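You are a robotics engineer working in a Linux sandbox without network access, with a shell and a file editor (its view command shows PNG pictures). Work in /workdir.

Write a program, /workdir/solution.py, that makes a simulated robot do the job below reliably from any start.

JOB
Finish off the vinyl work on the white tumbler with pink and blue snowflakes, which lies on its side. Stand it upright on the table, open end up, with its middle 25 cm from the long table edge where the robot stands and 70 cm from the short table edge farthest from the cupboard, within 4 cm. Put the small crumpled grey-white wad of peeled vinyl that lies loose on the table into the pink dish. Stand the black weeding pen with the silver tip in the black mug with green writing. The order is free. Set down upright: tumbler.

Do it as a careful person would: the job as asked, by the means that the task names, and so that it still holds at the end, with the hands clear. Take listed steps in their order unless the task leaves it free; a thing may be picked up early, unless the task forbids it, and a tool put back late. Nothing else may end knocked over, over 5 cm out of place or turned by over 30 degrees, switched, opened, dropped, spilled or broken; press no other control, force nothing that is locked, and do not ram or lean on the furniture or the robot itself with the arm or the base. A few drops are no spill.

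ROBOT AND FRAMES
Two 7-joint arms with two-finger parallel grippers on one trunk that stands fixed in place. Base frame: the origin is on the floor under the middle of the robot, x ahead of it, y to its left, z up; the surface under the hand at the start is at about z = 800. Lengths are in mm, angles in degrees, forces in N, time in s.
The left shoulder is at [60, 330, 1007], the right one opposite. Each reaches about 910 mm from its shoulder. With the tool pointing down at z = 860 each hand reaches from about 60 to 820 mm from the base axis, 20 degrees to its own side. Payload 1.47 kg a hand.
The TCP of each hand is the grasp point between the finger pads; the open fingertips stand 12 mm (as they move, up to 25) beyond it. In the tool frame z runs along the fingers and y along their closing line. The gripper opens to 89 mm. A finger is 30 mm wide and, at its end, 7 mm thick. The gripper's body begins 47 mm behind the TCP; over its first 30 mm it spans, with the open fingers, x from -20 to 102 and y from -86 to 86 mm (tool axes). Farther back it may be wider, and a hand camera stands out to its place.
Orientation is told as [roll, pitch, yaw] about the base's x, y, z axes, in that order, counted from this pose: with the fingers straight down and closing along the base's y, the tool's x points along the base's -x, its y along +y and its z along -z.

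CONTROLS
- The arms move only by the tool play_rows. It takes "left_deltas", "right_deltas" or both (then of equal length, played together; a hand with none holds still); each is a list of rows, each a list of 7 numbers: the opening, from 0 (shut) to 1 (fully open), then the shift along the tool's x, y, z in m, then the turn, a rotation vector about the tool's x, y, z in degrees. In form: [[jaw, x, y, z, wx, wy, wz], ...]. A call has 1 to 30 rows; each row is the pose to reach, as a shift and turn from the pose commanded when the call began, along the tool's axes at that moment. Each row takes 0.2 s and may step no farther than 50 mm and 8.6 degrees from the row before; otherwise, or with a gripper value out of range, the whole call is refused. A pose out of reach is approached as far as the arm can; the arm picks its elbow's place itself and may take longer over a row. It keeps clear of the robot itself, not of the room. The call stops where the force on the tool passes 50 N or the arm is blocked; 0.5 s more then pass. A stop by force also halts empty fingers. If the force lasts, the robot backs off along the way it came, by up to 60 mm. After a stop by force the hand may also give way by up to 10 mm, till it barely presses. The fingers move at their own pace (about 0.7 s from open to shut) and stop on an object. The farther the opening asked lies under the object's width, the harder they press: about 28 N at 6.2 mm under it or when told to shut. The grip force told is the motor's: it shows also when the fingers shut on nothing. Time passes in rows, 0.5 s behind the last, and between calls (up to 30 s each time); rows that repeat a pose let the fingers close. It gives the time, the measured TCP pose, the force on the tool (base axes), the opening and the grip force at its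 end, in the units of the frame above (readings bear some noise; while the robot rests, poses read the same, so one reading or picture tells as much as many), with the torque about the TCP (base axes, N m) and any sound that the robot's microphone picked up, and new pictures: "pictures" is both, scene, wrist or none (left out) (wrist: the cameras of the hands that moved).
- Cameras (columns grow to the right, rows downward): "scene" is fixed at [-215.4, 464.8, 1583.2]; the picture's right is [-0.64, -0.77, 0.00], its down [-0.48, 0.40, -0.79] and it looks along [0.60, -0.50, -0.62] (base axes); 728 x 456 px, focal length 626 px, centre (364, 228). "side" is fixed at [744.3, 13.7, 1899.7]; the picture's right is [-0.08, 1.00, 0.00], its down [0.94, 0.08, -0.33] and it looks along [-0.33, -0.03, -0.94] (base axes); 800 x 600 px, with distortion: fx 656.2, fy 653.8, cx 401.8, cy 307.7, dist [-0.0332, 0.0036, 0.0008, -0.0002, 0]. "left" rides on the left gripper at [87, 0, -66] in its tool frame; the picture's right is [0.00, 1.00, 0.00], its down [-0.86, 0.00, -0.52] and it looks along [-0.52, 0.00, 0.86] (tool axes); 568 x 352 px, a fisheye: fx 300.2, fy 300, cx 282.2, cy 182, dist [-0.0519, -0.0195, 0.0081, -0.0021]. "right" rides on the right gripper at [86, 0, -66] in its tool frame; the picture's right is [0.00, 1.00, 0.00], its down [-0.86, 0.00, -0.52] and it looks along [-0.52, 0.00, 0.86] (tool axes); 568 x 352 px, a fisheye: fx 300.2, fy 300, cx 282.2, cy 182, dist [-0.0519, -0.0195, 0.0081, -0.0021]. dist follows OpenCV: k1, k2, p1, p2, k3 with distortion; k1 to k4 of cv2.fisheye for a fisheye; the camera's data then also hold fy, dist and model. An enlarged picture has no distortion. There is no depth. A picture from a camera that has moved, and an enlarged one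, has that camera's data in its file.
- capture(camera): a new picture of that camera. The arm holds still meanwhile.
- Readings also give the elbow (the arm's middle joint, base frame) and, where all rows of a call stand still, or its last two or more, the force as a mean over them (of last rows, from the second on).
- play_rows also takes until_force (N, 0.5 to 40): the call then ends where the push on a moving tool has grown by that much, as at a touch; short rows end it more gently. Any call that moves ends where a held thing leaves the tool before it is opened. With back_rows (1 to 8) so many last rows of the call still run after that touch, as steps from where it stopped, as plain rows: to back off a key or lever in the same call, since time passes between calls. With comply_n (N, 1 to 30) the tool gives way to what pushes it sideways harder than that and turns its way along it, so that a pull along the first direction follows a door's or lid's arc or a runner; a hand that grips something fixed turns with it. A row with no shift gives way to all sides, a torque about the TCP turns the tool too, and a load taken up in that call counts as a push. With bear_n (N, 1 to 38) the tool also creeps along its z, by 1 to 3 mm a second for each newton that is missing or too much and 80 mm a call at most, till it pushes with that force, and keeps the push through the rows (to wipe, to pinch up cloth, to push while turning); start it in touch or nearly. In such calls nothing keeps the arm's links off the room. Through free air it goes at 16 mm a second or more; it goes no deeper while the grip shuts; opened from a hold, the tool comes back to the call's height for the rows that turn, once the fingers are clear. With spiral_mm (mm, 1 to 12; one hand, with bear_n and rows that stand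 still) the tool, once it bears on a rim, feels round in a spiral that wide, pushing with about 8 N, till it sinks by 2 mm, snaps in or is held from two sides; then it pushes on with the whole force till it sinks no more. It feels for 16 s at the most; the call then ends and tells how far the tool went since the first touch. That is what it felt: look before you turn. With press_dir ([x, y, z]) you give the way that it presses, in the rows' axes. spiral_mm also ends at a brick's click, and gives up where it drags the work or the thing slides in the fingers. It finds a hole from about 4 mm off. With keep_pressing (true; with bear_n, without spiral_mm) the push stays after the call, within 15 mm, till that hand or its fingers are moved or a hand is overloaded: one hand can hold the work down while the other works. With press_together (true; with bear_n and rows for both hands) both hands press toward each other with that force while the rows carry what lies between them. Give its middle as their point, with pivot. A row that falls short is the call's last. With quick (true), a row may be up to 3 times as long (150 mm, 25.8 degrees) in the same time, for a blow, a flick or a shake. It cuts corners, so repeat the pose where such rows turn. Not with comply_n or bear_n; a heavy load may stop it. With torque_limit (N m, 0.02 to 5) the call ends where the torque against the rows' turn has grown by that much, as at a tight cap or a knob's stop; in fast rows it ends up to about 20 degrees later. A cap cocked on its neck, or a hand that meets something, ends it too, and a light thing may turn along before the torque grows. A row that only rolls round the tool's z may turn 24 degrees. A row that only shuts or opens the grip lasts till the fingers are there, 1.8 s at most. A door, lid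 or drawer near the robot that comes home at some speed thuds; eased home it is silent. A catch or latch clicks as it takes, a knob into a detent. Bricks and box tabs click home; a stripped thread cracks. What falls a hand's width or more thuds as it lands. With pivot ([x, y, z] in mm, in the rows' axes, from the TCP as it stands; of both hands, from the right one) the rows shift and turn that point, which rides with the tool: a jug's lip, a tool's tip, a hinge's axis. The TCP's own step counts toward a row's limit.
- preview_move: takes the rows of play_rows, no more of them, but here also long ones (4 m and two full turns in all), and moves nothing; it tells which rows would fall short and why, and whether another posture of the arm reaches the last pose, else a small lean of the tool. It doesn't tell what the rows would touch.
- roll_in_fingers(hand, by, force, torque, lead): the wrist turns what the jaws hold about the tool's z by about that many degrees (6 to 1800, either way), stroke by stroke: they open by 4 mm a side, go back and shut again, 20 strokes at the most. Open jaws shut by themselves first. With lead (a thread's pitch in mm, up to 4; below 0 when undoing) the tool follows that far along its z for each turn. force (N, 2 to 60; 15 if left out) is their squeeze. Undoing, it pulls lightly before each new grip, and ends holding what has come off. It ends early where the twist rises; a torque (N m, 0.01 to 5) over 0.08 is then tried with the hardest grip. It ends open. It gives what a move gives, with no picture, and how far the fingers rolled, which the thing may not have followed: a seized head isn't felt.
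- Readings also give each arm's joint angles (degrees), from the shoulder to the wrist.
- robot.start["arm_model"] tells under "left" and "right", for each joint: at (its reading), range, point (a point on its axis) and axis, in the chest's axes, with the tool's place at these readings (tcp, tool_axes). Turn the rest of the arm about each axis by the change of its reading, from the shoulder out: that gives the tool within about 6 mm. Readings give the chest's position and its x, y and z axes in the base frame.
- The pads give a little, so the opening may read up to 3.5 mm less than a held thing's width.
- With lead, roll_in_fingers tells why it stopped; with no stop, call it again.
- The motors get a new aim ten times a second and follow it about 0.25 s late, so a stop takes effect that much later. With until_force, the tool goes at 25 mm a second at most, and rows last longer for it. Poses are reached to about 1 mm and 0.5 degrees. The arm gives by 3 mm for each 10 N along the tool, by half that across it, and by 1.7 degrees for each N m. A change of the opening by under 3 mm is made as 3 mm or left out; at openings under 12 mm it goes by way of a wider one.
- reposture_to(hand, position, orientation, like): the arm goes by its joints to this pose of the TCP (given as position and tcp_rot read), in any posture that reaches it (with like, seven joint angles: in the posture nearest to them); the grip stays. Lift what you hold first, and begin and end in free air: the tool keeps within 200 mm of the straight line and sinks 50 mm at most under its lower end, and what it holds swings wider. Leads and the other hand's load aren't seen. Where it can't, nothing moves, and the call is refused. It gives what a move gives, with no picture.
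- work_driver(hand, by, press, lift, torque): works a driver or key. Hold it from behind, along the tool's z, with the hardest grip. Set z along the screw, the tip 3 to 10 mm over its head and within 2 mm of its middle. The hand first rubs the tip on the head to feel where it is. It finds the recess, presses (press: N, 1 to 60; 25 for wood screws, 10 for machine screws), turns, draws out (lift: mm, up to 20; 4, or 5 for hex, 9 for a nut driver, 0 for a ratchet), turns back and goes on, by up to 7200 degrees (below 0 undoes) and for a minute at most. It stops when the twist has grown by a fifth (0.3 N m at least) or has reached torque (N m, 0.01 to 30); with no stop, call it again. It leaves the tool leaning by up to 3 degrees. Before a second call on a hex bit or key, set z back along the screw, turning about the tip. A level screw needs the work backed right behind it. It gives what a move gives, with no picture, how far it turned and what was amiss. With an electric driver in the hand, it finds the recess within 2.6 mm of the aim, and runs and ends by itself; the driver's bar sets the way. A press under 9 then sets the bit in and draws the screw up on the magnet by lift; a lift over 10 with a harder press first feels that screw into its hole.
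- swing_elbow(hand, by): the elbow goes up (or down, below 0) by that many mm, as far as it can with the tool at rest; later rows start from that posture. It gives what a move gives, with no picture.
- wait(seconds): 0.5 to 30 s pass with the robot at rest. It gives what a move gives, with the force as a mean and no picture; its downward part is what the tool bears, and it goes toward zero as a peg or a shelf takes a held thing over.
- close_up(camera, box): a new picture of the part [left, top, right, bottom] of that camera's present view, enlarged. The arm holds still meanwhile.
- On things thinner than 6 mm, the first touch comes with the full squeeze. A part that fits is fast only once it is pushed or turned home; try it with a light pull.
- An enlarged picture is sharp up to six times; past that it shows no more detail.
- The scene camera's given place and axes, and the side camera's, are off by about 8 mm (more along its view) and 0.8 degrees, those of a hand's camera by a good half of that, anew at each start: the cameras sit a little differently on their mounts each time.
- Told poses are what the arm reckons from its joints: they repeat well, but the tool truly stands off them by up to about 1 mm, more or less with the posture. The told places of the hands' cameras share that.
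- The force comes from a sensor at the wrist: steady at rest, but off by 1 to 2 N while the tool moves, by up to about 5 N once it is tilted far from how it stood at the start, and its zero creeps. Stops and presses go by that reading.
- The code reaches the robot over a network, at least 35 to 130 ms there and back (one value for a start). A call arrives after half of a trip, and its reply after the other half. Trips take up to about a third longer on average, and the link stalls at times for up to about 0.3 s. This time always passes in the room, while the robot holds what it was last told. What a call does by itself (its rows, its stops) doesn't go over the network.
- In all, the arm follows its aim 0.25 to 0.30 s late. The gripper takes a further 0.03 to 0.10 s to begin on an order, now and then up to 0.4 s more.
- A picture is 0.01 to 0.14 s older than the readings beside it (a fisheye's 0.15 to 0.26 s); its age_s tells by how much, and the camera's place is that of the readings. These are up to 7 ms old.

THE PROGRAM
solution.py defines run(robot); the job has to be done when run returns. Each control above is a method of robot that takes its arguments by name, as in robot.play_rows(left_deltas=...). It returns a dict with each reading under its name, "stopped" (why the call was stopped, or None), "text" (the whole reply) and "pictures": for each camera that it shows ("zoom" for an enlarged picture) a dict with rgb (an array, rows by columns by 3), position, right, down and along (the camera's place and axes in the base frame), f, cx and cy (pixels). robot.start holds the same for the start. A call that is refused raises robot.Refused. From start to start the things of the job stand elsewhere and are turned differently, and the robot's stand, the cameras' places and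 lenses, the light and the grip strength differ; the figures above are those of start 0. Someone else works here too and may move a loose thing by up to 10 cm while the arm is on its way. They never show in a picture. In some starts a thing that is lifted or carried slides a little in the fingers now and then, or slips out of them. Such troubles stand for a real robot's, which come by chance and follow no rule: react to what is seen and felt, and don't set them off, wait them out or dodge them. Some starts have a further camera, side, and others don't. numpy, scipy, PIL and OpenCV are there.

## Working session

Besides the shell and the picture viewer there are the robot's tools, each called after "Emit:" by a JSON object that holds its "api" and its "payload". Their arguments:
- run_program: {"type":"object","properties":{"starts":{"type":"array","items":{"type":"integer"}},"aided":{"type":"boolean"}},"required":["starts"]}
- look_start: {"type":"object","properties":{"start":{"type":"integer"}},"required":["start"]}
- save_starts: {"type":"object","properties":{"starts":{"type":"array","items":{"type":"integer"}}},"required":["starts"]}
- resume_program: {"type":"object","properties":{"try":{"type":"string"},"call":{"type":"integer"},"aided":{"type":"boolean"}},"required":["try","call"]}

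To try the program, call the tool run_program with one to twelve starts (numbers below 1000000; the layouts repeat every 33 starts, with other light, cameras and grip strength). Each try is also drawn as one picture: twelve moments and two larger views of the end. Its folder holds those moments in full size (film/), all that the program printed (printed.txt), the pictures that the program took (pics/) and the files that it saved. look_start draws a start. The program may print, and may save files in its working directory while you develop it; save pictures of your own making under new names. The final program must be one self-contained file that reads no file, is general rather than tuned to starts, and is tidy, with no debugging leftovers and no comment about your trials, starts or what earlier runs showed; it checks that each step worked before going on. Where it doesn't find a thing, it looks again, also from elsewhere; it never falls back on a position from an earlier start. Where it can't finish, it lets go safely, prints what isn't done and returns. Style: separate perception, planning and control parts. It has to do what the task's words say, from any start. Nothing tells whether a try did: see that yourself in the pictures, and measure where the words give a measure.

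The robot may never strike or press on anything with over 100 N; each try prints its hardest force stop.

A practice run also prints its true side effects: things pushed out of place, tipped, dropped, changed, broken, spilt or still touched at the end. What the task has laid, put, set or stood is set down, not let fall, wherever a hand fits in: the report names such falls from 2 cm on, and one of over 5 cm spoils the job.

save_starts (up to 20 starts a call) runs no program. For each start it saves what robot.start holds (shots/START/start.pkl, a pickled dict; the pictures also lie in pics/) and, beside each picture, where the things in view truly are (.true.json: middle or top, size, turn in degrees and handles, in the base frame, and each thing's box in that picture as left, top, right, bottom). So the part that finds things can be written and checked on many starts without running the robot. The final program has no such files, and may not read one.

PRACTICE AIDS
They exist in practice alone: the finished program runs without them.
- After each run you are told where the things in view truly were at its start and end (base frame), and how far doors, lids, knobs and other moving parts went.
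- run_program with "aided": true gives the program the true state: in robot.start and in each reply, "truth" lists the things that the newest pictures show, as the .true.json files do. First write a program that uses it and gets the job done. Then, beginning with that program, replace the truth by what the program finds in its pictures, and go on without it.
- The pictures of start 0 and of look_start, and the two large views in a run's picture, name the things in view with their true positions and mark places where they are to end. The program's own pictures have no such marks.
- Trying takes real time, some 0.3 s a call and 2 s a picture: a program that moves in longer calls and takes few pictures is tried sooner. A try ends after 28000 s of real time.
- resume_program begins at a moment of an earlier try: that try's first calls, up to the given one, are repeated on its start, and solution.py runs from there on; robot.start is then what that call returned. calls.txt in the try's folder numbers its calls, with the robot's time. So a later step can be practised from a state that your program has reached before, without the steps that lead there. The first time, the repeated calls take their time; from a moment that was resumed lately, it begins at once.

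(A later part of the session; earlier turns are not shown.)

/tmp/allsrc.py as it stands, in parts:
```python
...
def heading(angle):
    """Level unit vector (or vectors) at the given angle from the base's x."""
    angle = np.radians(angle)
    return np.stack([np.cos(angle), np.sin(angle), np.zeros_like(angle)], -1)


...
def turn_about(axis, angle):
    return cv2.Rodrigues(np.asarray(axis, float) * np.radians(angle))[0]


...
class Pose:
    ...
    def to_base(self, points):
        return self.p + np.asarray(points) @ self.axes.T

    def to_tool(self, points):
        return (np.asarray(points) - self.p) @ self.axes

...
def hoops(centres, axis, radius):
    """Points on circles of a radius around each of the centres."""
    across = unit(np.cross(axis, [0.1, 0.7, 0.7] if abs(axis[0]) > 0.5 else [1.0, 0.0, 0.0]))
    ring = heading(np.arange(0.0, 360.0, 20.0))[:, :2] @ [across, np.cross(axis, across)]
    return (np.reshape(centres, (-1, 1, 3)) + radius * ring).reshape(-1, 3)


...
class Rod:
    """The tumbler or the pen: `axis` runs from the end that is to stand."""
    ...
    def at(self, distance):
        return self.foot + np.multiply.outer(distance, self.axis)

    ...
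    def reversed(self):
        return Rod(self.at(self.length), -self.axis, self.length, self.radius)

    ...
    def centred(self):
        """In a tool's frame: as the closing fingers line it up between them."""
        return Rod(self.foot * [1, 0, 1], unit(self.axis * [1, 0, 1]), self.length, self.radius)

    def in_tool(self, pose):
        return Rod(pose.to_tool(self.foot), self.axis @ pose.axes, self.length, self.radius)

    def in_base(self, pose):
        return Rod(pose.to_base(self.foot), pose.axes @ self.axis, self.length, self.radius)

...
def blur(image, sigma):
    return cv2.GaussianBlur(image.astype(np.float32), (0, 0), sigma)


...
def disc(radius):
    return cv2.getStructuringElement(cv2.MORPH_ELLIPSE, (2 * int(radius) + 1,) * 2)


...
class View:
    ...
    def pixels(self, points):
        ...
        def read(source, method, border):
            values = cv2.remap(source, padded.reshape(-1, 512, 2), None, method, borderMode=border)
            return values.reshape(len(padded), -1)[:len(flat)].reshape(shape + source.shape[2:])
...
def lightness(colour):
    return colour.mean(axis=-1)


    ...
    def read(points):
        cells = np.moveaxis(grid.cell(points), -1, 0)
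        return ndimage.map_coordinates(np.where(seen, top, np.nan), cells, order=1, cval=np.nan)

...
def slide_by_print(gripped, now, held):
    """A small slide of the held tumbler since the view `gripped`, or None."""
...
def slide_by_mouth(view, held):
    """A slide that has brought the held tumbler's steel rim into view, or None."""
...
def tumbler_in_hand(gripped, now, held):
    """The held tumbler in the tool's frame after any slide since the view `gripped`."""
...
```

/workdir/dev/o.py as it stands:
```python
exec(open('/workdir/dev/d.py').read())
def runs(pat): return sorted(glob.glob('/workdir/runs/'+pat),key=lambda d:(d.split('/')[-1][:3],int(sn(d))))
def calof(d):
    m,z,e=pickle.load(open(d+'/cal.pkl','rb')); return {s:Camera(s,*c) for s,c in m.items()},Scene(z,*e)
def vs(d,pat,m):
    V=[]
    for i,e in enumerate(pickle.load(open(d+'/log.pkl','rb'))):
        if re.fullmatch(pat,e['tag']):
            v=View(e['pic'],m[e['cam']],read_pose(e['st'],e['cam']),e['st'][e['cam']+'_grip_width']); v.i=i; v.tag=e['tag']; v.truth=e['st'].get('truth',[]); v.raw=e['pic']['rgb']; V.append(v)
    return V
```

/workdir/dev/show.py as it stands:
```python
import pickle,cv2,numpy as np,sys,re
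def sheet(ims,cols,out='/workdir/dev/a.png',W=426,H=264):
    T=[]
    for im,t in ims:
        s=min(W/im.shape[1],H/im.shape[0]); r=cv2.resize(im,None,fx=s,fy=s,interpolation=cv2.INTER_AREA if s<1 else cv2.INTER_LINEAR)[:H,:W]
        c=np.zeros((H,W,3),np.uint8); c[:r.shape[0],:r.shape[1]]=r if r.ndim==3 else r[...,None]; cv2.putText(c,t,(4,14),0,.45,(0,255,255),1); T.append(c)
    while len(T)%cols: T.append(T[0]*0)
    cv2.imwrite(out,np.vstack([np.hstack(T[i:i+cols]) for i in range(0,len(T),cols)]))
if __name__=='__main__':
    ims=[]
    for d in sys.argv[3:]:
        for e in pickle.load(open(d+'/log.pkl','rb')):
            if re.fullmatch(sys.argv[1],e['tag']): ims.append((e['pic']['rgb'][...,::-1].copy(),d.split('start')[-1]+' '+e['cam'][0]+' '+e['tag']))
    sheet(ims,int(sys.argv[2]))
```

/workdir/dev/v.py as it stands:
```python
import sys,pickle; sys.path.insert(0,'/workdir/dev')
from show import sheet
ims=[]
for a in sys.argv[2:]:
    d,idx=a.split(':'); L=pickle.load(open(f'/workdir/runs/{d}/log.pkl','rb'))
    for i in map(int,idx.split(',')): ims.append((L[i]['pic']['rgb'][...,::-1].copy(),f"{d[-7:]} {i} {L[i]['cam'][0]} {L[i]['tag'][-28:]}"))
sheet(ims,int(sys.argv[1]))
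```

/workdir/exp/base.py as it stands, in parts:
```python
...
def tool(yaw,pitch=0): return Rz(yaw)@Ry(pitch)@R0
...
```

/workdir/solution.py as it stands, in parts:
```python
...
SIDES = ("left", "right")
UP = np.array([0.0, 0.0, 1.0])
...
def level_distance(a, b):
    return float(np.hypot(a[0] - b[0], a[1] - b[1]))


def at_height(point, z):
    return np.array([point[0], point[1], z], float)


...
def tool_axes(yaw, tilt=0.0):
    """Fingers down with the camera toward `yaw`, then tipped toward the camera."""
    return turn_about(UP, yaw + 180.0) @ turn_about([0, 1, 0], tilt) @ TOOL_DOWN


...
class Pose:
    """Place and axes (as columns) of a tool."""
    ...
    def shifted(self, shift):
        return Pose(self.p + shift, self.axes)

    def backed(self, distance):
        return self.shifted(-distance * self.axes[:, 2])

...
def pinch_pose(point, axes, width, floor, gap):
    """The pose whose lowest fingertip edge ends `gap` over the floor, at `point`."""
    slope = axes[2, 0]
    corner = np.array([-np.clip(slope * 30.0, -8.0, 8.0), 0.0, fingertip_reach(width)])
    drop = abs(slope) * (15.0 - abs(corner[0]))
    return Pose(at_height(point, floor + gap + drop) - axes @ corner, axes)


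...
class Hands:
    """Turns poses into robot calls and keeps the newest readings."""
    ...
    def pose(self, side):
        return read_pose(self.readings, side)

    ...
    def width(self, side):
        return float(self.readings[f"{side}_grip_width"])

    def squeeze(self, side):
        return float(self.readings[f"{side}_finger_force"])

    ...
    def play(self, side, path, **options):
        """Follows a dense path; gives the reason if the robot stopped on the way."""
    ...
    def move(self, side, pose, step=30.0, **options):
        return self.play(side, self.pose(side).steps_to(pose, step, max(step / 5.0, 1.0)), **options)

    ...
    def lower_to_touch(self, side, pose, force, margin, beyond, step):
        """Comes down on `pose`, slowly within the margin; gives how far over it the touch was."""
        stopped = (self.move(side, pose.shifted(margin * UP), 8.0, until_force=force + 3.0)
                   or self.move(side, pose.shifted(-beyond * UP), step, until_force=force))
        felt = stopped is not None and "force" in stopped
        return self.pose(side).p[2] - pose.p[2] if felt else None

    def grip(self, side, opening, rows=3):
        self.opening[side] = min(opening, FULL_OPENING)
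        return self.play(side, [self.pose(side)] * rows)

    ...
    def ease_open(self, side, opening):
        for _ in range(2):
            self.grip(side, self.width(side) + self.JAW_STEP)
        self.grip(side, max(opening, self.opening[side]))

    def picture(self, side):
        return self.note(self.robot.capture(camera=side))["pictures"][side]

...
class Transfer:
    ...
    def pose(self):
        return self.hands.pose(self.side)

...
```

```bash
cd /workdir && cat > dev/closes.py <<'E'
import sys,re,glob
name=sys.argv[1]
for d in sorted(sum((glob.glob('/workdir/runs/'+p) for p in sys.argv[2:]),[]),key=lambda d:(d.split('/')[-1][:3],int(d.split('start')[-1]))):
    L=open(d+'/trace.txt').read().split('\n')
    for i,l in enumerate(L):
        if l.startswith('confirm '+name):
            v=next(x for x in L[i::-1] if x.startswith('VIEW'))
            tr=re.search((r' wad' if name=='wad' else ' pen')+r'(\[.*?\]-?\d+/\d+)',v).group(1)
            j=next(k for k in range(i,len(L)) if L[k].startswith('lower_to'))
            P=re.search(r'P\[.*?\] x\S+ z\S+ t\d+',L[j]).group(0)
            W=[]
            for x in L[j+2:j+16]:
                m=re.search(r'F \[.*, (.*?)\] w (\S+) (\S+)',x)
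                if m:
                    if float(m.group(3))>3 or len(W): W.append(f'{m.group(2)}/{float(m.group(3)):.0f}'+(f'(F{m.group(1)})' if abs(float(m.group(1)))>1.5 else ''))
                elif x.startswith('SETB'): W.append(x[17:45]); break
                elif x.startswith(('carry','VIEW')): break
            print(d.split('/')[-1][-11:],tr,re.sub(' +',' ',P),' '.join(W))
E
python3 dev/closes.py wad '011_*' '012_*' '015_*' '016_*'; grep -n -A8 'def fingertip_reach' src/*.py; python3 dev/v.py 3 016_start21:45,46 016_start18:18
```

```text
011_start0 [478,158,806]-44/0 P[476.9 158.6 829.7] x-150 z0 t0 0.0/22 37.9/0 37.9/0 the fingers did not close on
011_start0 [495,246,806]-37/0 P[495.5 249.2 829.7] x135 z0 t0 15.5/14 18.3/0 15.5/28 15.5/28 15.5/28
011_start1 [471,98,806]177/0 P[471. 95.5 827. ] x-45 z0 t0 14.0/17 18.0/0 14.0/28 14.0/28 14.0/28
011_start2 [580,58,806]-123/0 P[581. 56. 826.4] x-30 z0 t0 16.3/14 19.7/0 16.3/28 16.3/28 16.3/28
011_start3 [302,-59,806]-76/0 P[303.9 -57.8 828.7] x30 z0 t0 14.4/16 18.3/0 14.4/28 14.4/28 14.4/27
011_start4 [402,117,806]156/0 P[402.5 118.9 827.7] x-0 z0 t0 0.0/20 38.0/0 38.0/0 the fingers did not close on
011_start4 [315,83,806]161/0 P[315.4 86.3 827.7] x15 z0 t0 16.8/15 20.9/0 16.8/28 16.8/28 0.0/23 0.0/23 the wad slipped out of the f
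011_start4 [315,89,803]34/154 P[314.4 89.8 827.7] x-30 z0 t0 17.7/20 21.2/0 17.7/28 17.7/28 17.7/27
012_start4 [402,117,806]156/0 P[402.5 117.5 826.5] x-0 z0 t0 14.8/17(F2.0) 18.0/0 15.1/28 15.1/28 0.0/22 0.0/23 the wad slipped out of the f
012_start5 [320,2,806]-48/0 P[321.9 2.6 826.1] x75 z0 t0 13.6/18 17.7/0 13.6/28 13.6/28 12.8/28
012_start6 [287,208,806]67/0 P[288.1 207. 827. ] x-0 z0 t0 14.3/18 18.0/0 13.6/28(F2.1) 13.6/28 13.6/28
012_start7 [457,-63,806]64/0 P[458.5 -63.6 826.9] x-30 z0 t0 16.7/18 20.7/0 16.7/22 16.7/22 16.7/22
012_start8 [246,270,806]12/0 P[248. 270.9 826.3] x30 z0 t0 0.0/22 38.0/0 38.0/0 the fingers did not close on
012_start8 [305,308,806]10/0 P[306.5 308.9 826.3] x30 z0 t0 14.3/19(F2.3) 17.7/0 12.5/28(F4.6) 11.7/28 11.7/28
012_start9 [485,121,806]-121/0 P[488. 118.4 827.9] x-15 z0 t0 15.6/16 19.2/0 15.6/28 15.6/28 15.6/28
015_start10 [456,78,806]-153/0 P[456.1 75.9 828.2] x-30 z0 t0 13.7/17 17.5/0 13.7/28 13.7/27 13.7/28
015_start11 [383,28,806]-162/0 P[383.1 27.3 827. ] x-30 z0 t0 13.7/18 17.6/0 13.7/28 13.7/28 13.1/28
015_start12 [399,61,806]115/0 P[399.4 62.4 826.5] x15 z0 t0 16.8/16 20.8/0 16.8/24 16.8/24 16.8/24
015_start13 [250,-51,806]91/0 P[251.9 -50. 827.4] x75 z0 t0 14.3/17 17.6/0 14.1/28(F3.5) 14.1/28 14.1/28
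015_start14 [319,120,806]-16/0 P[320.4 120.4 827.8] x-0 z0 t0 15.3/15(F3.0) 19.2/0 14.8/28(F3.4) 14.8/28 14.8/28
015_start15 [534,43,806]-169/0 P[532. 40. 828.5] x-120 z0 t0 the fingers did not close on
015_start15 [534,43,806]-169/0 P[535. 40.4 828.5] x-0 z0 t0 14.1/16(F3.4) 18.1/0 14.1/28(F3.3) 13.7/28 13.7/28
016_start16 [416,-9,806]-23/0 P[417. -9. 826.] x15 z0 t0 16.8/16 20.7/0 16.8/28 16.8/28 0.0/22 0.0/23 the wad slipped out of the f
016_start16 [542,-93,806]44/0 P[544.7 -93.4 826. ] x-60 z0 t0 0.0/21 38.1/0 38.1/0 the fingers did not close on
016_start16 [601,-73,806]42/0 P[601.9 -72.7 828.2] x75 z75 t10 14.5/17 18.4/0 13.9/28(F2.9) 13.9/28 13.9/28
016_start17 [277,204,806]-47/0 P[279.9 203. 826.7] x30 z0 t0 16.8/18 20.7/0 16.8/28 16.8/28 16.8/28
016_start18 [492,-61,806]-145/0 P[491.9 -60.6 827. ] x30 z0 t0 14.3/16(F2.1) 17.6/0 0.0/22(F-1.8) 38.1/0 38.1/0 the fingers did not close on
016_start18 [486,-103,806]-146/0 P[ 486.3 -100.8 827. ] x60 z0 t0 14.3/17(F3.3) 17.3/0 14.0/27(F2.9) 0.0/21 0.0/21 the wad slipped out of the f
016_start18 [491,-104,806]-141/0 P[ 491.6 -102.6 827. ] x60 z0 t0 14.9/16(F2.1) 18.9/0 0.0/22 38.1/0 38.1/0 the fingers did not close on
016_start18 [354,-98,806]166/0 P[354.2 -95.6 827. ] x105 z0 t0 13.5/16 16.7/0 13.5/28 13.5/28 13.5/28
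016_start19 [349,11,806]124/0 P[350.4 12. 827.6] x-0 z0 t0 14.3/10 37.4/0 37.4/0 the fingers did not close on
016_start19 [349,12,806]124/0 P[350.4 15.5 827.6] x60 z0 t0 13.6/4(F2.4) 13.6/16 16.8/0 13.6/28 13.6/28 13.6/28
016_start20 [371,15,806]-48/0 P[374. 17.5 826.2] x30 z0 t0 16.7/18 19.6/0 16.7/28 16.7/27 16.7/28
016_start21 [377,70,806]173/0 P[376.1 70.5 826.2] x-0 z0 t0 15.2/4 15.2/17 19.2/0 15.2/20 15.2/20 0.0/15 0.0/15 the wad slipped out of the f
016_start21 [487,14,805]-119/121 P[489.5 13.7 826.2] x-0 z0 t0 15.9/17 18.8/0 15.9/20 15.9/20 15.9/20
016_start22 [370,-71,806]-116/0 P[370.1 -71.5 826.2] x45 z0 t0 14.8/17 18.0/0 14.4/28(F2.8) 14.4/27 14.4/28
src/31_room.py:1:def fingertip_reach(opening):
src/31_room.py-2-    """How far the fingertips stand beyond the TCP at an opening."""
src/31_room.py-3-    return float(np.interp(opening, [0, 13, 25, 40, 55, 71, 80, 89],
src/31_room.py-4-                           [24.4, 25.3, 25.1, 24.1, 22.0, 18.5, 15.7, 12.0]))
src/31_room.py-5-
src/31_room.py-6-
src/31_room.py-7-def hand_spheres(opening):
src/31_room.py-8-    """Rows of x, y, z and radius that cover the hand, in the tool's frame."""
src/31_room.py-9-    tip, pad = fingertip_reach(opening), opening / 2
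```

View /workdir/dev/a.png

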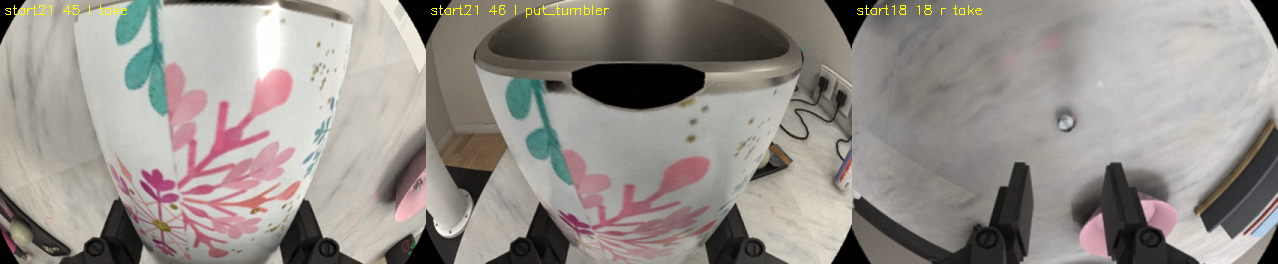

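```bash
cd /workdir && grep -n -A4 '^confirm wad' runs/016_start22/trace.txt | cut -c1-120; cat > exp/wadtest.py <<'E'


def run(robot):
    h=Hands(robot); side=min(SIDES,key=lambda s:h.pose(s).p[2]); h.opening[side]=38.
    home=h.pose(side).p.copy()
    def wad():
        T=[t for t in h.readings['truth'] if t['name']=='vinyl wad' and t['centre'][2]<808.5 or t['name']=='vinyl wad' and level_distance(t['centre'],h.pose(side).p)<25]
        return min(T,key=lambda t:level_distance(t['centre'],h.pose(side).p)) if T else None
    rng=np.random.default_rng(1); res={}
    h.picture(side)
    for k in range(48):
        v=VARIANTS[k%len(VARIANTS)]
        w=wad()
        if w is None or not(230<w['centre'][0]<560 and abs(w['centre'][1])<260): print('lost',w); break
        rel=rng.uniform(-10,30); yaw=(w['yaw']+rel+90)%180-90
        c=np.array(w['centre'],float)+np.r_[rng.normal(0,1.5,2),0]
        P=pinch_pose(c,tool_axes(yaw),16.,799.5,1.5)
        h.move(side,P.backed(30.),40.)
        hh=h.lower_to_touch(side,P,2.0,5.,9.,0.6)
        h.move(side,h.pose(side).shifted(1.6*UP)); z=h.pose(side)
        o=26.5; stop=None
        while o>7 and h.squeeze(side)<5 and not stop: o-=3.5; stop=h.grip(side,o,1)
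        w0=h.width(side); f0=h.readings[side+'_ft_force'][2]
        if v=='A': stop=stop or h.grip(side,w0+3.5) or h.grip(side,0.)
        elif v=='B': stop=stop or h.grip(side,0.)
        elif v=='C': stop=stop or h.grip(side,min(o-3.1,w0-3.1))
        elif v=='D': pass
        w1,q=h.width(side),h.squeeze(side)
        s2=h.move(side,z.shifted(30*UP),10.)
        back=Pose(at_height(home,z.p[2]+30),z.axes); s2=s2 or h.move(side,back,30.)
        h.play(side,[h.pose(side)]*5)
        ok=h.width(side)>5 and h.squeeze(side)>5
        print(k,v,'rel %.0f tilt %d w0 %.1f f %.1f w1 %.1f/%.0f end %.1f/%.0f'%(rel,w['tilt'],w0,f0,w1,q,h.width(side),h.squeeze(side)),'' if ok else 'FAIL',(stop or s2 or '')[20:70],file=open('out.txt','a'))
        res.setdefault(v,[]).append(int(ok))
        if ok:
            h.move(side,back.shifted(-29.5*UP),10.); h.ease_open(side,38.)
        else: h.grip(side,38.)
        h.move(side,h.pose(side).shifted((30. if ok else 130.)*UP),30.)
        if not ok: h.picture(side)
    print(res)
VARIANTS='ABCD'
E
cat src/*.py exp/wadtest.py > solution.py
```

```text
71:confirm wad -> [0.5 1.5 0. ]  
72-  # 84 121.5 play l 1 [370.6, -71.5, 891.4] F [-0.2, -0.2, 0.1] w 37.6 0.2 
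73-  # 85 124.5 play l 8 [370.2, -71.2, 831.0] F [0.2, -0.3, 0.0] w 37.6 0.1 
74-  # 86 127.9 play l 24 [370.0, -71.2, 823.8] F [0.2, -0.3, 0.6] w 37.6 0.1 stopped in row 14 (left hand): the force o
75-lower_to_touch left P[370.1 -71.5 826.2] x45 z0 t0 -> -2.38  5.7s
```

Emit:
{"api": "resume_program", "payload": {"try": "016_start22", "call": 84, "aided": true}}

```text
start 22: the program ran to its end; ended at 1239 s after 826 calls; force stops 0; side effects: none; picture: runs/017_start22/film.png
truly, at the start (base frame, mm): snowflake tumbler middle [638.0, 63.0, 837.0], turned -112.0 degrees; craft table top [630.0, 50.0, 800.0], turned -90.0 degrees; vinyl wad middle [370.0, -71.0, 806.0], turned -116.0 degrees; scrap dish middle [565.0, -109.0, 815.0], turned -121.0 degrees; weeding pen middle [248.0, -91.0, 807.0], turned -90.0 degrees; steel mug middle [323.0, -293.0, 844.0], turned -4.0 degrees; vinyl overhang middle [542.0, 101.0, 836.0], its own corners [[537.0, 102.0, 800.0], [538.0, 102.0, 800.0], [546.0, 99.0, 800.0], [546.0, 99.0, 800.0]], 39% lying open; weeding pen button middle [315.0, -90.0, 806.0], slid to -0.0 (shut 0.0, open 5.0); resin ball middle [502.0, 379.0, 823.0], turned -90.0 degrees; vinyl wad middle [558.0, -122.0, 811.0], turned -121.0 degrees
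truly, at the end (base frame, mm): snowflake tumbler middle [638.0, 63.0, 837.0], turned -112.0 degrees; craft table top [630.0, 50.0, 800.0], turned -90.0 degrees; vinyl wad middle [371.0, -72.0, 806.0], turned -50.0 degrees; scrap dish middle [565.0, -109.0, 815.0], turned -121.0 degrees; weeding pen middle [248.0, -91.0, 807.0], turned -90.0 degrees; steel mug middle [323.0, -293.0, 844.0], turned -4.0 degrees; weeding pen button middle [315.0, -90.0, 806.0], slid to -0.0 (shut 0.0, open 5.0); vinyl wad middle [558.0, -122.0, 811.0], turned -121.0 degrees; vinyl overhang middle [542.0, 101.0, 836.0], its own corners [[537.0, 102.0, 800.0], [538.0, 102.0, 800.0], [546.0, 99.0, 800.0], [546.0, 99.0, 800.0]], 39% lying open; long vinyl strip middle [603.0, 49.0, 812.0], its own corners [[644.0, 20.0, 826.0], [550.0, 85.0, 802.0], [554.0, 89.0, 801.0], [645.0, 21.0, 821.0]], 100% lying open; tumbler cradle middle [545.0, -370.0, 821.0], turned -90.0 degrees; vinyl squeegee middle [490.0, -501.0, 805.0], turned -82.0 degrees; paint brush middle [545.0, -580.0, 804.0], turned -2.0 degrees; microfibre cloth middle [543.0, -708.0, 803.0], its own corners [[466.0, -633.0, 803.0], [470.0, -780.0, 805.0], [617.0, -780.0, 804.0], [613.0, -633.0, 803.0]], 100% lying open; blank tumbler middle [695.0, -375.0, 902.0], turned -90.0 degrees; size label middle [695.0, -412.0, 950.0], turned 0.0 degrees
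truly, parts that move: weeding pen button slides from 0 (shut) to 5 (open) mm: -0 at the start, -0 to -0 on the way, -0 at the end; heat gun switch turns from -12 (shut) to 12 (open) degrees: -12 at the start, -12 to -12 on the way, -12 at the end
{'A': [1, 1, 1, 1, 1, 1, 1, 1, 1, 1, 1, 1], 'B': [1, 1, 1, 1, 1, 1, 1, 1, 1, 1, 1, 1], 'C': [1, 1, 1, 1, 1, 1, 1, 1, 1, 1, 1, 1], 'D': [1, 1, 1, 1, 1, 1, 1, 1, 1, 1, 1, 1]}
```

```bash
cd /workdir && sort -k2,2 -k4,4n runs/017_start22/out.txt | awk '{printf "%s %s w0 %s f %s %s %s | ", $2,$4,$8,$10,$12,$14; if(NR%3==0) print ""}'; grep -n -A12 '^confirm wad' runs/016_start18/trace.txt | sed -n '14,40p' | cut -c1-140;  grep -A8 '^confirm wad' runs/016_start19/trace.txt | head -12 | cut -c1-220; grep -A8 '^confirm wad' runs/015_start15/trace.txt | head -9 | cut -c1-220
```

```text
A -10 w0 14.8 f 0.6 15.6/28 15.6/29 | A -7 w0 15.2 f -0.2 15.6/28 15.6/28 | A -0 w0 15.2 f 0.3 15.6/28 15.6/28 | 
A 3 w0 16.0 f 0.7 16.0/28 16.0/28 | A 7 w0 15.6 f 0.0 15.6/28 15.6/28 | A 10 w0 15.2 f 0.0 15.6/28 15.6/28 | 
A 11 w0 15.6 f 0.3 15.6/28 15.6/28 | A 15 w0 16.0 f 0.1 15.2/28 15.2/27 | A 21 w0 14.8 f 2.9 15.2/27 15.2/28 | 
A 23 w0 14.8 f 2.1 15.2/28 15.2/28 | A 24 w0 14.8 f 3.2 14.8/28 14.8/28 | A 28 w0 15.2 f 2.3 15.2/27 15.2/28 | 
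B -2 w0 15.2 f 0.4 15.2/19 15.2/19 | B 0 w0 15.2 f 0.4 15.2/28 15.2/28 | B 1 w0 15.2 f 0.4 15.2/18 15.2/18 | 
B 5 w0 16.0 f 0.0 16.0/28 16.0/28 | B 8 w0 16.0 f 0.6 16.0/28 16.0/28 | B 8 w0 16.0 f 0.7 16.0/28 16.0/28 | 
B 14 w0 15.2 f 0.7 15.2/18 15.2/18 | B 16 w0 15.6 f 0.3 15.6/28 15.6/28 | B 16 w0 15.2 f 0.2 15.2/18 15.2/18 | 
B 17 w0 15.2 f 1.6 15.2/18 15.2/18 | B 23 w0 15.6 f -0.1 15.6/28 15.6/28 | B 28 w0 15.2 f 2.4 15.2/28 14.8/28 | 
C -7 w0 15.2 f 0.2 15.2/18 15.2/19 | C -5 w0 16.0 f 0.6 16.0/15 16.0/15 | C -5 w0 16.0 f 0.1 16.0/15 16.0/15 | 
C -3 w0 15.6 f -0.2 15.6/16 15.6/16 | C -2 w0 16.0 f 0.7 16.0/14 16.0/14 | C -2 w0 15.2 f 0.3 15.2/18 15.2/18 | 
C 0 w0 16.0 f 0.4 16.0/16 16.0/15 | C 10 w0 16.0 f 0.8 16.0/15 16.0/14 | C 15 w0 15.6 f 0.1 15.6/19 15.6/18 | 
C 16 w0 15.6 f 0.4 15.6/18 15.6/18 | C 23 w0 15.2 f 0.6 15.2/16 15.2/16 | C 25 w0 15.6 f 2.5 15.6/17 15.6/17 | 
D -9 w0 15.6 f 0.1 15.6/17 15.6/17 | D -4 w0 15.6 f -0.1 15.6/15 15.6/16 | D -1 w0 16.0 f 0.6 16.0/15 16.0/15 | 
D 0 w0 16.0 f 0.1 16.0/14 16.0/14 | D 1 w0 15.2 f 0.6 15.2/17 15.2/17 | D 3 w0 16.0 f 0.1 16.0/17 16.0/16 | 
D 10 w0 15.2 f 0.5 15.2/17 15.2/16 | D 12 w0 15.2 f 1.8 15.2/16 15.2/16 | D 15 w0 15.6 f 0.2 15.6/16 15.6/16 | 
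D 17 w0 15.6 f 0.4 15.6/16 15.6/16 | D 21 w0 14.8 f 2.2 14.8/18 14.8/18 | D 25 w0 15.2 f 2.8 15.2/18 15.2/17 | 
--
99:confirm wad -> [0. 1. 0.]  
100-  # 102 138.5 play r 1 [485.8, -100.4, 891.9] F [0.2, 0.4, 0.0] w 38.3 0.1 
101-  # 103 141.5 play r 8 [486.3, -100.7, 831.8] F [0.0, 0.1, -0.3] w 38.3 0.1 
102-  # 104 145.2 play r 24 [486.4, -100.5, 824.6] F [-0.1, 0.1, 0.4] w 38.3 0.0 stopped in row 15 (right hand): the force on the tool chang
103-lower_to_touch right P[ 486.3 -100.8  827. ] x60 z0 t0 -> -2.38  5.4s
104-  # 105 146.0 play r 1 [486.0, -100.7, 826.0] F [-0.1, 0.2, 0.0] w 38.3 0.2 
105-  # 106 147.2 play r 1 [486.1, -100.6, 826.5] F [0.0, 0.1, 0.0] w 23.2 0.0 
106-  # 107 148.6 play r 1 [486.1, -100.6, 826.5] F [0.0, 0.2, 0.1] w 19.2 0.1 
107-  # 108 149.9 play r 1 [486.1, -100.6, 826.5] F [-0.1, 0.2, 0.0] w 16.5 0.0 
108-  # 109 150.7 play r 1 [486.7, -100.0, 828.3] F [0.0, 0.2, 3.3] w 14.3 16.8 
109-  # 110 151.9 play r 3 [486.7, -101.0, 826.1] F [0.0, 0.2, -0.4] w 17.3 0.1 
110-  # 111 153.3 play r 3 [487.0, -100.8, 828.1] F [-0.4, -0.2, 2.9] w 14.0 27.2 
111-  # 112 154.2 play r 3 [485.8, -100.5, 848.6] F [-0.3, 0.0, -0.1] w 0.0 20.9 stopped in row 3 (right hand): the held thing left the tool
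--
138:confirm wad -> [0.5 1.5 0. ]  
139-  # 129 170.7 play r 1 [491.2, -101.9, 892.2] F [-0.2, -0.1, -0.2] w 37.5 0.0 
140-  # 130 173.7 play r 8 [491.8, -102.2, 831.2] F [0.1, 0.2, -0.4] w 37.5 0.1 
141-  # 131 177.2 play r 23 [491.7, -102.4, 824.4] F [-0.2, -0.1, 0.1] w 37.5 0.1 stopped in row 15 (right hand): the force on the tool chan
142-lower_to_touch right P[ 491.6 -102.6  827. ] x60 z0 t0 -> -2.58  4.8s
143-  # 132 178.0 play r 1 [491.8, -102.4, 825.6] F [0.0, 0.1, -0.2] w 37.5 0.1 
144-  # 133 179.0 play r 1 [491.8, -102.4, 825.6] F [0.0, 0.2, -0.2] w 22.7 0.0 
145-  # 134 180.3 play r 1 [491.7, -102.4, 826.8] F [0.0, 0.2, -0.3] w 19.7 0.1 
146-  # 135 181.7 play r 1 [491.7, -102.4, 826.7] F [-0.1, 0.2, -0.3] w 15.7 0.1 
147-  # 136 183.0 play r 1 [492.0, -102.1, 827.4] F [-0.6, -0.1, 2.1] w 14.9 15.7 
148-  # 137 184.2 play r 3 [491.6, -102.3, 825.9] F [-0.2, 0.0, -0.1] w 18.9 0.1 
149-  # 138 185.8 play r 3 [491.9, -102.8, 825.9] F [-0.1, 0.2, -0.3] w 0.0 22.3 
confirm wad -> [2.5 1.  0. ]  
  # 82 120.9 play r 1 [351.1, 12.1, 892.4] F [0.0, 0.2, 0.4] w 37.4 0.0 
  # 83 123.9 play r 8 [350.4, 11.9, 832.0] F [0.0, 0.0, -0.1] w 37.4 0.2 
  # 84 127.3 play r 23 [350.3, 11.8, 825.5] F [-0.5, -0.2, 0.4] w 37.4 0.1 stopped in row 14 (right hand): the force on the tool changed by as much as was asked; the
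lower_to_touch right P[350.4  12.  827.6] x-0 z0 t0 -> -2.09  5.6s
  # 85 128.2 play r 1 [350.4, 11.8, 826.4] F [-0.1, -0.3, 0.2] w 37.4 0.0 
  # 86 129.2 play r 1 [350.5, 11.9, 826.4] F [0.0, -0.1, 0.2] w 22.8 0.0 
  # 87 130.6 play r 1 [350.5, 11.9, 826.4] F [0.0, 0.1, 0.0] w 19.6 0.1 
  # 88 132.3 play r 1 [351.0, 13.0, 830.0] F [0.0, 0.3, 0.2] w 14.3 10.5 stopped in row 1 (right hand): the held thing left the tool; the commanded pose is now the
--
confirm wad -> [2. 4. 0.]  
  # 107 156.7 play r 1 [350.1, 15.9, 892.6] F [0.1, 0.3, 0.4] w 38.1 0.0 
confirm wad -> [-0.5 -2.5  0. ]  
  # 84 123.1 play l 1 [532.1, 40.0, 894.0] F [0.0, -0.1, 0.0] w 38.0 0.0 
  # 85 126.1 play l 8 [532.4, 39.8, 833.0] F [-0.2, -0.1, 0.1] w 38.0 0.0 
  # 86 130.0 play l 23 [532.4, 39.9, 824.8] F [-0.4, -0.2, 0.7] w 38.4 0.3 stopped in row 17 (left hand): the force on the tool changed by as much as was asked; the 
lower_to_touch left P[532.   40.  828.5] x-120 z0 t0 -> -3.68  5.1s
  # 87 130.9 play l 1 [532.2, 39.7, 826.3] F [-0.4, 0.1, 0.0] w 38.0 0.0 
  # 88 132.1 play l 1 [532.0, 39.4, 826.8] F [-0.5, -0.4, 0.3] w 23.1 0.0 
  # 89 133.4 play l 1 [532.0, 39.4, 826.8] F [-0.4, -0.3, 0.0] w 19.1 0.0 
  # 90 135.4 play l 1 [532.0, 39.3, 826.2] F [-0.2, -0.1, 0.2] w 20.8 0.0 stopped in row 1 (left hand): the held thing left the tool; the commanded pose is now the 
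```

```bash
cd /workdir && python3 - <<'E'
s=open('exp/wadtest.py').read()
s=s.replace("h.move(side,h.pose(side).shifted(1.6*UP)); z=h.pose(side)","h.move(side,h.pose(side).shifted(v*UP)); z=h.pose(side)")
s=s.replace("if v=='A': stop=stop or","dz=h.pose(side).p[2]-z.p[2]\n        if True: stop=stop or")
s=s.replace("VARIANTS='ABCD'","VARIANTS=(1.6,0.6,-0.4)").replace("range(48)","range(45)").replace("rng.uniform(-10,30)","rng.uniform(0,35)")
s=s.replace("'rel %.0f tilt","'dz %.1f'%dz,'rel %.0f tilt")
open('exp/wadtest.py','w').write(s)
E
cat src/*.py exp/wadtest.py > solution.py
```

```text
(no output)
```

Emit:
{"api": "resume_program", "payload": {"try": "016_start18", "call": 70, "aided": true}}

```text
start 18: the program ran to its end; ended at 166 s after 50 calls; force stops 1, the hardest at 50 N; side effects: none; picture: runs/018_start18/film.png
truly, at the start (base frame, mm): snowflake tumbler middle [638.0, 113.0, 837.0], turned -111.0 degrees; craft table top [630.0, 100.0, 800.0], turned -90.0 degrees; vinyl wad middle [492.0, -61.0, 806.0], turned -145.0 degrees; scrap dish middle [424.0, -178.0, 815.0], turned -60.0 degrees; weeding pen middle [248.0, -41.0, 807.0], turned -90.0 degrees; steel mug middle [241.0, -259.0, 844.0], turned -114.0 degrees; vinyl overhang middle [542.0, 151.0, 836.0], its own corners [[537.0, 152.0, 800.0], [537.0, 152.0, 800.0], [546.0, 149.0, 800.0], [546.0, 149.0, 800.0]], 39% lying open; vinyl wad middle [432.0, -191.0, 811.0], turned -60.0 degrees
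truly, at the end (base frame, mm): snowflake tumbler middle [638.0, 113.0, 837.0], turned -111.0 degrees; craft table top [630.0, 100.0, 800.0], turned -90.0 degrees; vinyl wad middle [572.0, -95.0, 806.0], turned -144.0 degrees; scrap dish middle [424.0, -178.0, 815.0], turned -60.0 degrees; weeding pen middle [248.0, -41.0, 807.0], turned -90.0 degrees; steel mug middle [241.0, -259.0, 844.0], turned -114.0 degrees; vinyl wad middle [432.0, -191.0, 811.0], turned -60.0 degrees; weeding pen button middle [315.0, -40.0, 806.0], slid to -0.0 (shut 0.0, open 5.0); long vinyl strip middle [603.0, 99.0, 812.0], its own corners [[644.0, 71.0, 826.0], [550.0, 135.0, 802.0], [554.0, 139.0, 801.0], [645.0, 71.0, 821.0]], 100% lying open; vinyl overhang middle [542.0, 151.0, 836.0], its own corners [[537.0, 152.0, 800.0], [537.0, 152.0, 800.0], [546.0, 149.0, 800.0], [546.0, 149.0, 800.0]], 39% lying open; tumbler cradle middle [545.0, -320.0, 821.0], turned -90.0 degrees; blank tumbler middle [695.0, -325.0, 902.0], turned -90.0 degrees; epoxy cup middle [485.0, 600.0, 831.0], turned -90.0 degrees; size label middle [695.0, -362.0, 950.0], turned 0.0 degrees; vinyl sheet middle [843.0, -65.0, 800.0], its own corners [[663.0, -54.0, 800.0], [796.0, -240.0, 800.0], [1023.0, -77.0, 800.0], [889.0, 109.0, 800.0]], 100% lying open; resin ball middle [502.0, 429.0, 823.0], turned -90.0 degrees
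truly, parts that move: UV lamp key slides from 0 (shut) to 2 (open) mm: -0 at the start, -0 to -0 on the way, -0 at the end; heat gun switch turns from -12 (shut) to 12 (open) degrees: -12 at the start, -12 to -12 on the way, -12 at the end; kitchen scale tare button slides from 0 (shut) to 2 (open) mm: -0 at the start, -0 to -0 on the way, -0 at the end; weeding pen button slides from 0 (shut) to 5 (open) mm: -0 at the start, -0 to -0 on the way, -0 at the end
lost {'name': 'vinyl wad', 'centre': [572.0, -95.0, 806.0], 'size': [17.0, 17.0, 12.0], 'yaw': -144.0, 'tilt': 0, 'foot_top_z': [800.0, 812.0]}
{1.6: [0], 0.6: [1], -0.4: [0]}
```

```bash
cd /workdir && sort -k2,2 -k6,6n runs/018_start18/out.txt | cut -c1-120
```

```text
2 -0.4 dz 1.0 rel 29 tilt 0 w0 15.9 f 2.9 w1 12.7/27 end 0.0/22 FAIL ght hand): the force on the tool passed its limit 
1 0.6 dz 0.6 rel 33 tilt 0 w0 16.7 f -0.1 w1 16.7/28 end 16.7/27  
0 1.6 dz 5.7 rel 18 tilt 0 w0 11.6 f 7.1 w1 0.0/22 end 0.0/21 FAIL 
```

```bash
cd /workdir && python3 - <<'E'
s=open('exp/wadtest.py').read()
s=s.replace("shifted(v*UP)","shifted(v[1]*UP)").replace("if True: stop","if v[0]=='A': stop").replace("v=='B'","v[0]=='B'").replace("v=='C'","v[0]=='C'")
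s=s.replace("VARIANTS=(1.6,0.6,-0.4)","VARIANTS=(('D',1.6),('D',0.3))").replace("range(45)","range(40)").replace("rng.uniform(0,35)","rng.uniform(-10,35)")
s=s.replace("home=h.pose(side).p.copy()","home=np.array([380.,50.,0.])").replace("<560 and","<620 and")
s=s.replace("print(k,v,","print(k,*v,w['centre'][:2],")
open('exp/wadtest.py','w').write(s)
E
cat src/*.py exp/wadtest.py > solution.py
```

```text
(no output)
```

Emit:
{"api": "resume_program", "payload": {"try": "016_start18", "call": 70, "aided": true}}

```text
start 18: the program ran to its end; ended at 940 s after 623 calls; force stops 2, the hardest at 50 N; side effects: none; picture: runs/019_start18/film.png
truly, at the start (base frame, mm): snowflake tumbler middle [638.0, 113.0, 837.0], turned -111.0 degrees; craft table top [630.0, 100.0, 800.0], turned -90.0 degrees; vinyl wad middle [492.0, -61.0, 806.0], turned -145.0 degrees; scrap dish middle [424.0, -178.0, 815.0], turned -60.0 degrees; weeding pen middle [248.0, -41.0, 807.0], turned -90.0 degrees; steel mug middle [241.0, -259.0, 844.0], turned -114.0 degrees; vinyl overhang middle [542.0, 151.0, 836.0], its own corners [[537.0, 152.0, 800.0], [537.0, 152.0, 800.0], [546.0, 149.0, 800.0], [546.0, 149.0, 800.0]], 39% lying open; vinyl wad middle [432.0, -191.0, 811.0], turned -60.0 degrees
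truly, at the end (base frame, mm): snowflake tumbler middle [638.0, 113.0, 837.0], turned -111.0 degrees; craft table top [630.0, 100.0, 800.0], turned -90.0 degrees; vinyl wad middle [380.0, 50.0, 803.0], turned 40.0 degrees; scrap dish middle [424.0, -178.0, 815.0], turned -60.0 degrees; weeding pen middle [248.0, -41.0, 807.0], turned -90.0 degrees; steel mug middle [241.0, -259.0, 844.0], turned -114.0 degrees; weeding pen button middle [315.0, -40.0, 806.0], slid to -0.0 (shut 0.0, open 5.0); vinyl overhang middle [542.0, 151.0, 836.0], its own corners [[537.0, 152.0, 800.0], [537.0, 152.0, 800.0], [546.0, 149.0, 800.0], [546.0, 149.0, 800.0]], 39% lying open; vinyl wad middle [432.0, -191.0, 811.0], turned -60.0 degrees; short vinyl strip middle [619.0, 148.0, 814.0], its own corners [[572.0, 179.0, 834.0], [666.0, 114.0, 802.0], [663.0, 110.0, 800.0], [569.0, 179.0, 829.0]], 100% lying open; epoxy cup middle [485.0, 600.0, 831.0], turned -90.0 degrees; resin ball middle [502.0, 429.0, 823.0], turned -90.0 degrees; epoxy brush middle [465.0, 790.0, 804.0], turned -87.0 degrees; tumbler cradle middle [545.0, -320.0, 821.0], turned -90.0 degrees; heat gun switch middle [639.0, 685.0, 857.0], turned to -12.0 degrees (shut -12.0, open 12.0); eye bolt middle [550.0, 434.0, 808.0], turned 100.0 degrees
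truly, parts that move: weeding pen button slides from 0 (shut) to 5 (open) mm: -0 at the start, -0 to -0 on the way, -0 at the end; heat gun switch turns from -12 (shut) to 12 (open) degrees: -12 at the start, -12 to -12 on the way, -12 at the end
{('D', 1.6): [1, 1, 0, 1, 1, 1, 1, 1, 0, 1, 1, 1, 1, 1, 1, 1, 1, 1, 1, 1], ('D', 0.3): [1, 1, 1, 1, 1, 1, 0, 0, 1, 0, 1, 1, 1, 1, 1, 1, 1, 1, 1, 1]}
```

```bash
cd /workdir && cat runs/019_start18/out.txt | sed 's/\.0\([],]\)/\1/g' | cut -c1-110
```

```text
0 D 1.6 [492, -61] dz 2.3 rel 13 tilt 0 w0 14.3 f 2.6 w1 14.3/15 end 14.3/18  
1 D 0.3 [380, 49] dz 1.2 rel 33 tilt 0 w0 16.7 f 2.5 w1 16.7/16 end 16.7/16  
2 D 1.6 [380, 48] dz 3.1 rel 27 tilt 0 w0 14.0 f 4.6 w1 14.0/18 end 11.1/11  
3 D 0.3 [383, 55] dz 0.8 rel -9 tilt 0 w0 15.7 f 3.0 w1 15.7/8 end 15.7/8  
4 D 1.6 [380, 49] dz 2.5 rel 5 tilt 0 w0 14.0 f 3.3 w1 14.0/28 end 12.7/0 FAIL ght hand): the force on the too
5 D 0.3 [434, 54] dz 1.4 rel 10 tilt 88 w0 11.1 f 2.5 w1 11.1/15 end 11.1/17  
6 D 1.6 [379, 51] dz 2.0 rel -1 tilt 88 w0 10.8 f 2.6 w1 10.8/18 end 10.8/17  
7 D 0.3 [380, 51] dz 1.0 rel 3 tilt 88 w0 11.6 f 2.7 w1 11.6/16 end 11.1/16  
8 D 1.6 [379, 51] dz 0.0 rel 33 tilt 88 w0 14.3 f -0.2 w1 14.3/17 end 14.3/18  
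9 D 0.3 [383, 50] dz 1.3 rel 2 tilt 88 w0 11.1 f 3.7 w1 11.1/5 end 11.1/5  
10 D 1.6 [379, 50] dz 1.8 rel -5 tilt 88 w0 10.8 f 2.0 w1 10.8/17 end 10.5/16  
11 D 0.3 [381, 51] dz 1.5 rel 18 tilt 88 w0 11.1 f 2.3 w1 11.1/15 end 11.1/15  
12 D 1.6 [378, 52] dz 1.6 rel 14 tilt 88 w0 10.8 f 2.2 w1 10.8/18 end 10.8/17  
13 D 0.3 [382, 48] dz 1.0 rel 19 tilt 88 w0 12.7 f 2.6 w1 12.7/8 end 11.1/4 FAIL 
14 D 1.6 [355, -11] dz 1.7 rel 2 tilt 0 w0 14.3 f 4.0 w1 14.3/16 end 14.3/16  
15 D 0.3 [381, 50] dz 0.8 rel 13 tilt 0 w0 15.9 f 2.6 w1 15.9/15 end 12.7/0 FAIL ght hand): the held thing lef
16 D 1.6 [377, 50] dz 2.5 rel 27 tilt 0 w0 14.3 f 2.2 w1 14.3/18 end 12.7/1 FAIL ght hand): the force on the t
17 D 0.3 [379, 50] dz 0.8 rel -1 tilt 0 w0 15.7 f 2.7 w1 15.7/9 end 15.7/8  
18 D 1.6 [380, 51] dz 2.0 rel -6 tilt 0 w0 14.3 f 2.5 w1 14.3/16 end 14.3/16  
19 D 0.3 [381, 48] dz 1.1 rel 29 tilt 0 w0 16.7 f 0.6 w1 16.7/1 end 16.7/1 FAIL ght hand): the held thing left
20 D 1.6 [411, -5] dz 0.0 rel -10 tilt 154 w0 16.5 f -0.3 w1 16.5/16 end 16.5/16  
21 D 0.3 [380, 50] dz 1.1 rel 28 tilt 156 w0 15.7 f 2.5 w1 15.7/8 end 15.7/7  
22 D 1.6 [379, 51] dz 0.0 rel 19 tilt 154 w0 15.1 f -0.2 w1 15.1/18 end 15.1/18  
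23 D 0.3 [381, 53] dz 0.8 rel -3 tilt 154 w0 15.9 f 2.1 w1 15.9/8 end 15.9/7  
24 D 1.6 [379, 49] dz 0.9 rel 9 tilt 156 w0 15.7 f -0.1 w1 15.7/16 end 15.7/16  
25 D 0.3 [380, 50] dz 0.9 rel 20 tilt 156 w0 15.7 f 2.3 w1 15.7/7 end 15.7/7  
26 D 1.6 [380, 52] dz 0.5 rel 30 tilt 154 w0 15.7 f -0.4 w1 15.7/16 end 15.7/15  
27 D 0.3 [380, 48] dz 1.0 rel 25 tilt 154 w0 15.7 f 2.4 w1 15.7/7 end 15.7/7  
28 D 1.6 [381, 53] dz 0.0 rel -7 tilt 154 w0 16.5 f -0.3 w1 16.5/16 end 16.5/16  
29 D 0.3 [379, 49] dz 0.7 rel 7 tilt 156 w0 15.7 f 2.7 w1 15.7/7 end 15.7/7  
30 D 1.6 [379, 49] dz 0.0 rel -2 tilt 156 w0 15.9 f -0.3 w1 15.9/15 end 15.9/14  
31 D 0.3 [379, 50] dz 0.5 rel 2 tilt 156 w0 15.7 f 0.2 w1 15.7/16 end 15.7/15  
32 D 1.6 [380, 52] dz -0.1 rel 18 tilt 154 w0 15.1 f -0.2 w1 15.1/18 end 15.1/18  
33 D 0.3 [381, 52] dz 0.7 rel 19 tilt 154 w0 15.1 f 2.6 w1 15.1/8 end 15.1/8  
34 D 1.6 [380, 49] dz 0.2 rel 18 tilt 154 w0 15.1 f -0.4 w1 15.1/19 end 15.1/19  
35 D 0.3 [379, 48] dz 0.4 rel 14 tilt 156 w0 15.7 f 2.6 w1 15.7/7 end 15.7/6  
36 D 1.6 [380, 54] dz 0.0 rel 1 tilt 154 w0 16.5 f -0.5 w1 16.5/16 end 16.5/16  
37 D 0.3 [380, 50] dz 0.7 rel 2 tilt 154 w0 16.5 f 2.8 w1 16.5/8 end 16.5/8  
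38 D 1.6 [379, 49] dz 0.2 rel -4 tilt 154 w0 15.9 f -0.3 w1 15.9/16 end 15.9/16  
39 D 0.3 [380, 50] dz 1.0 rel 20 tilt 156 w0 15.7 f 2.2 w1 15.7/8 end 15.7/7  
```

```bash
cd /workdir && cat > dev/x1.py <<'E'
exec(open('/workdir/dev/o.py').read())
import sys,time
ims=[]
for d in runs('015_start1[0-3]')+runs('011_start[01]')+runs('016_*'):
    m,sc=calof(d)
    V=vs(d,'take|put_tumbler',m)
    for j,n in enumerate(V):
        if n.tag!='put_tumbler': continue
        g=V[j-1]
        T=[t for t in g.truth if t['name']=='snowflake tumbler'][0]
        T2=[t for t in n.truth if t['name']=='snowflake tumbler'][0]
        ax=heading(T['yaw']+90) if T['tilt']>45 else UP; c=np.array(T['centre'],float)
        held=Rod(c-102.5*ax,ax,205.,37.).in_tool(g.tool)
        if held.axis[0]<0: held=held.reversed()
        held=held.centred(); t=time.time()
        for v in(g,n):
            L=blur(lightness(v.colour),1.5)
            v.clear[cv2.dilate(np.uint8(L<0.07),disc(7))>0]=0
        slide_by_print(g,n,held); slide_by_mouth(n,held); h=tumbler_in_hand(g,n,held)
        print(d[-8:],(n.tool.to_tool(T2['centre'])-held.centre).round(0),T2['tilt'],'%.2f %s'%slide_by_print.info,'%.2f %s'%slide_by_mouth.info,(h.centre-held.centre).round(0),'%.3f'%L[:120,200:360].min(),sep=' | ')
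        if T2['tilt']>4 or T['tilt']<45:
            im=n.raw.copy(); im[n.clear==0]=im[n.clear==0]//2+[0,60,0]
            a,x,z=slide_by_mouth.info[1]; hh=held.in_base(Pose(np.array([x,0,z]),turn_about([0,1,0],a)))
            for p in n.pixels(n.tool.to_base(hoops(hh.at(205.),hh.axis,37.))): cv2.circle(im,tuple(int(x) for x in p),3,(255,0,0),-1)
            ims.append(cv2.resize(im,None,fx=.55,fy=.55))
cv2.imwrite('/workdir/dev/a.png',np.hstack(ims[:6])[...,::-1])
E
python3 dev/x1.py
```

```text
_start10 | [-0.  0.  3.] | 3 | 0.89 [ 0.75 -2.25 -0.75] | 1.55 [  8.  -22.5   9. ] | [-2.  0. -1.] | 0.019
_start11 | [-7.  0.  4.] | 5 | 0.91 [ 6.   -6.    0.75] | 2.03 [ 8.  -7.5  7.5] | [-5.  0.  2.] | 0.360
_start12 | [-1.  0. -1.] | 0 | 0.93 [ 0.    0.   -0.75] | 1.71 [13.  -7.5 -4.5] | [ 0.  0. -1.] | 0.533
_start13 | [-34.   0.   1.] | 5 | 0.71 [ 9.75 -6.75  1.5 ] | 2.18 [ -3.  -36.    4.5] | [-36.   0.   4.] | 0.489
1_start0 | [-4. -1.  0.] | 1 | 0.92 [ 3. -3.  0.] | 1.58 [ 21.  -10.5  21. ] | [-3.  0.  0.] | 0.670
1_start1 | [-15.   2.  24.] | 21 | 0.50 [ 5.25 -2.25 -3.  ] | 2.16 [ 15.  -19.5   9. ] | [-18.   0.  10.] | 0.340
1_start1 | [-0.  0.  0.] | 0 | 0.99 [0. 0. 0.] | 1.76 [-1.  -1.5 -3. ] | [0. 0. 0.] | 0.017
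_start16 | [2. 1. 1.] | 0 | 0.96 [ 0.75 -1.5   0.  ] | 1.51 [ -4. -30.  -9.] | [-1.  0.  0.] | 0.017
_start17 | [-1. -0. -1.] | 0 | 0.97 [ 0.   -2.25  0.  ] | 1.69 [ 15.  -16.5  21. ] | [-2.  0.  0.] | 0.049
_start18 | [-1. -0. -1.] | 1 | 0.96 [0.75 0.   0.  ] | 1.46 [19.  -9.   1.5] | [0. 0. 0.] | 0.507
_start19 | [-5.  1. -1.] | 0 | 0.95 [ 2.25 -3.    0.  ] | 1.80 [ 10.  -13.5  -1.5] | [-3.  0.  0.] | 0.126
_start20 | [-2.  0.  5.] | 8 | 0.80 [7.5  0.75 0.  ] | 1.89 [ 7. -3.  3.] | [-2.  0.  4.] | 0.015
_start21 | [-2.  1.  4.] | 8 | 0.72 [ 6.   -0.75  0.  ] | 1.87 [14.  -3.   4.5] | [-2.  0.  5.] | 0.013
_start21 | [-2.  0.  0.] | 0 | 0.82 [0. 0. 0.] | 1.64 [13. -6.  6.] | [0. 0. 0.] | 0.576
_start22 | [ 1.  1. -0.] | 0 | 0.97 [0.75 0.   0.  ] | 1.62 [ 17.  -10.5  21. ] | [0. 0. 0.] | 0.054
```

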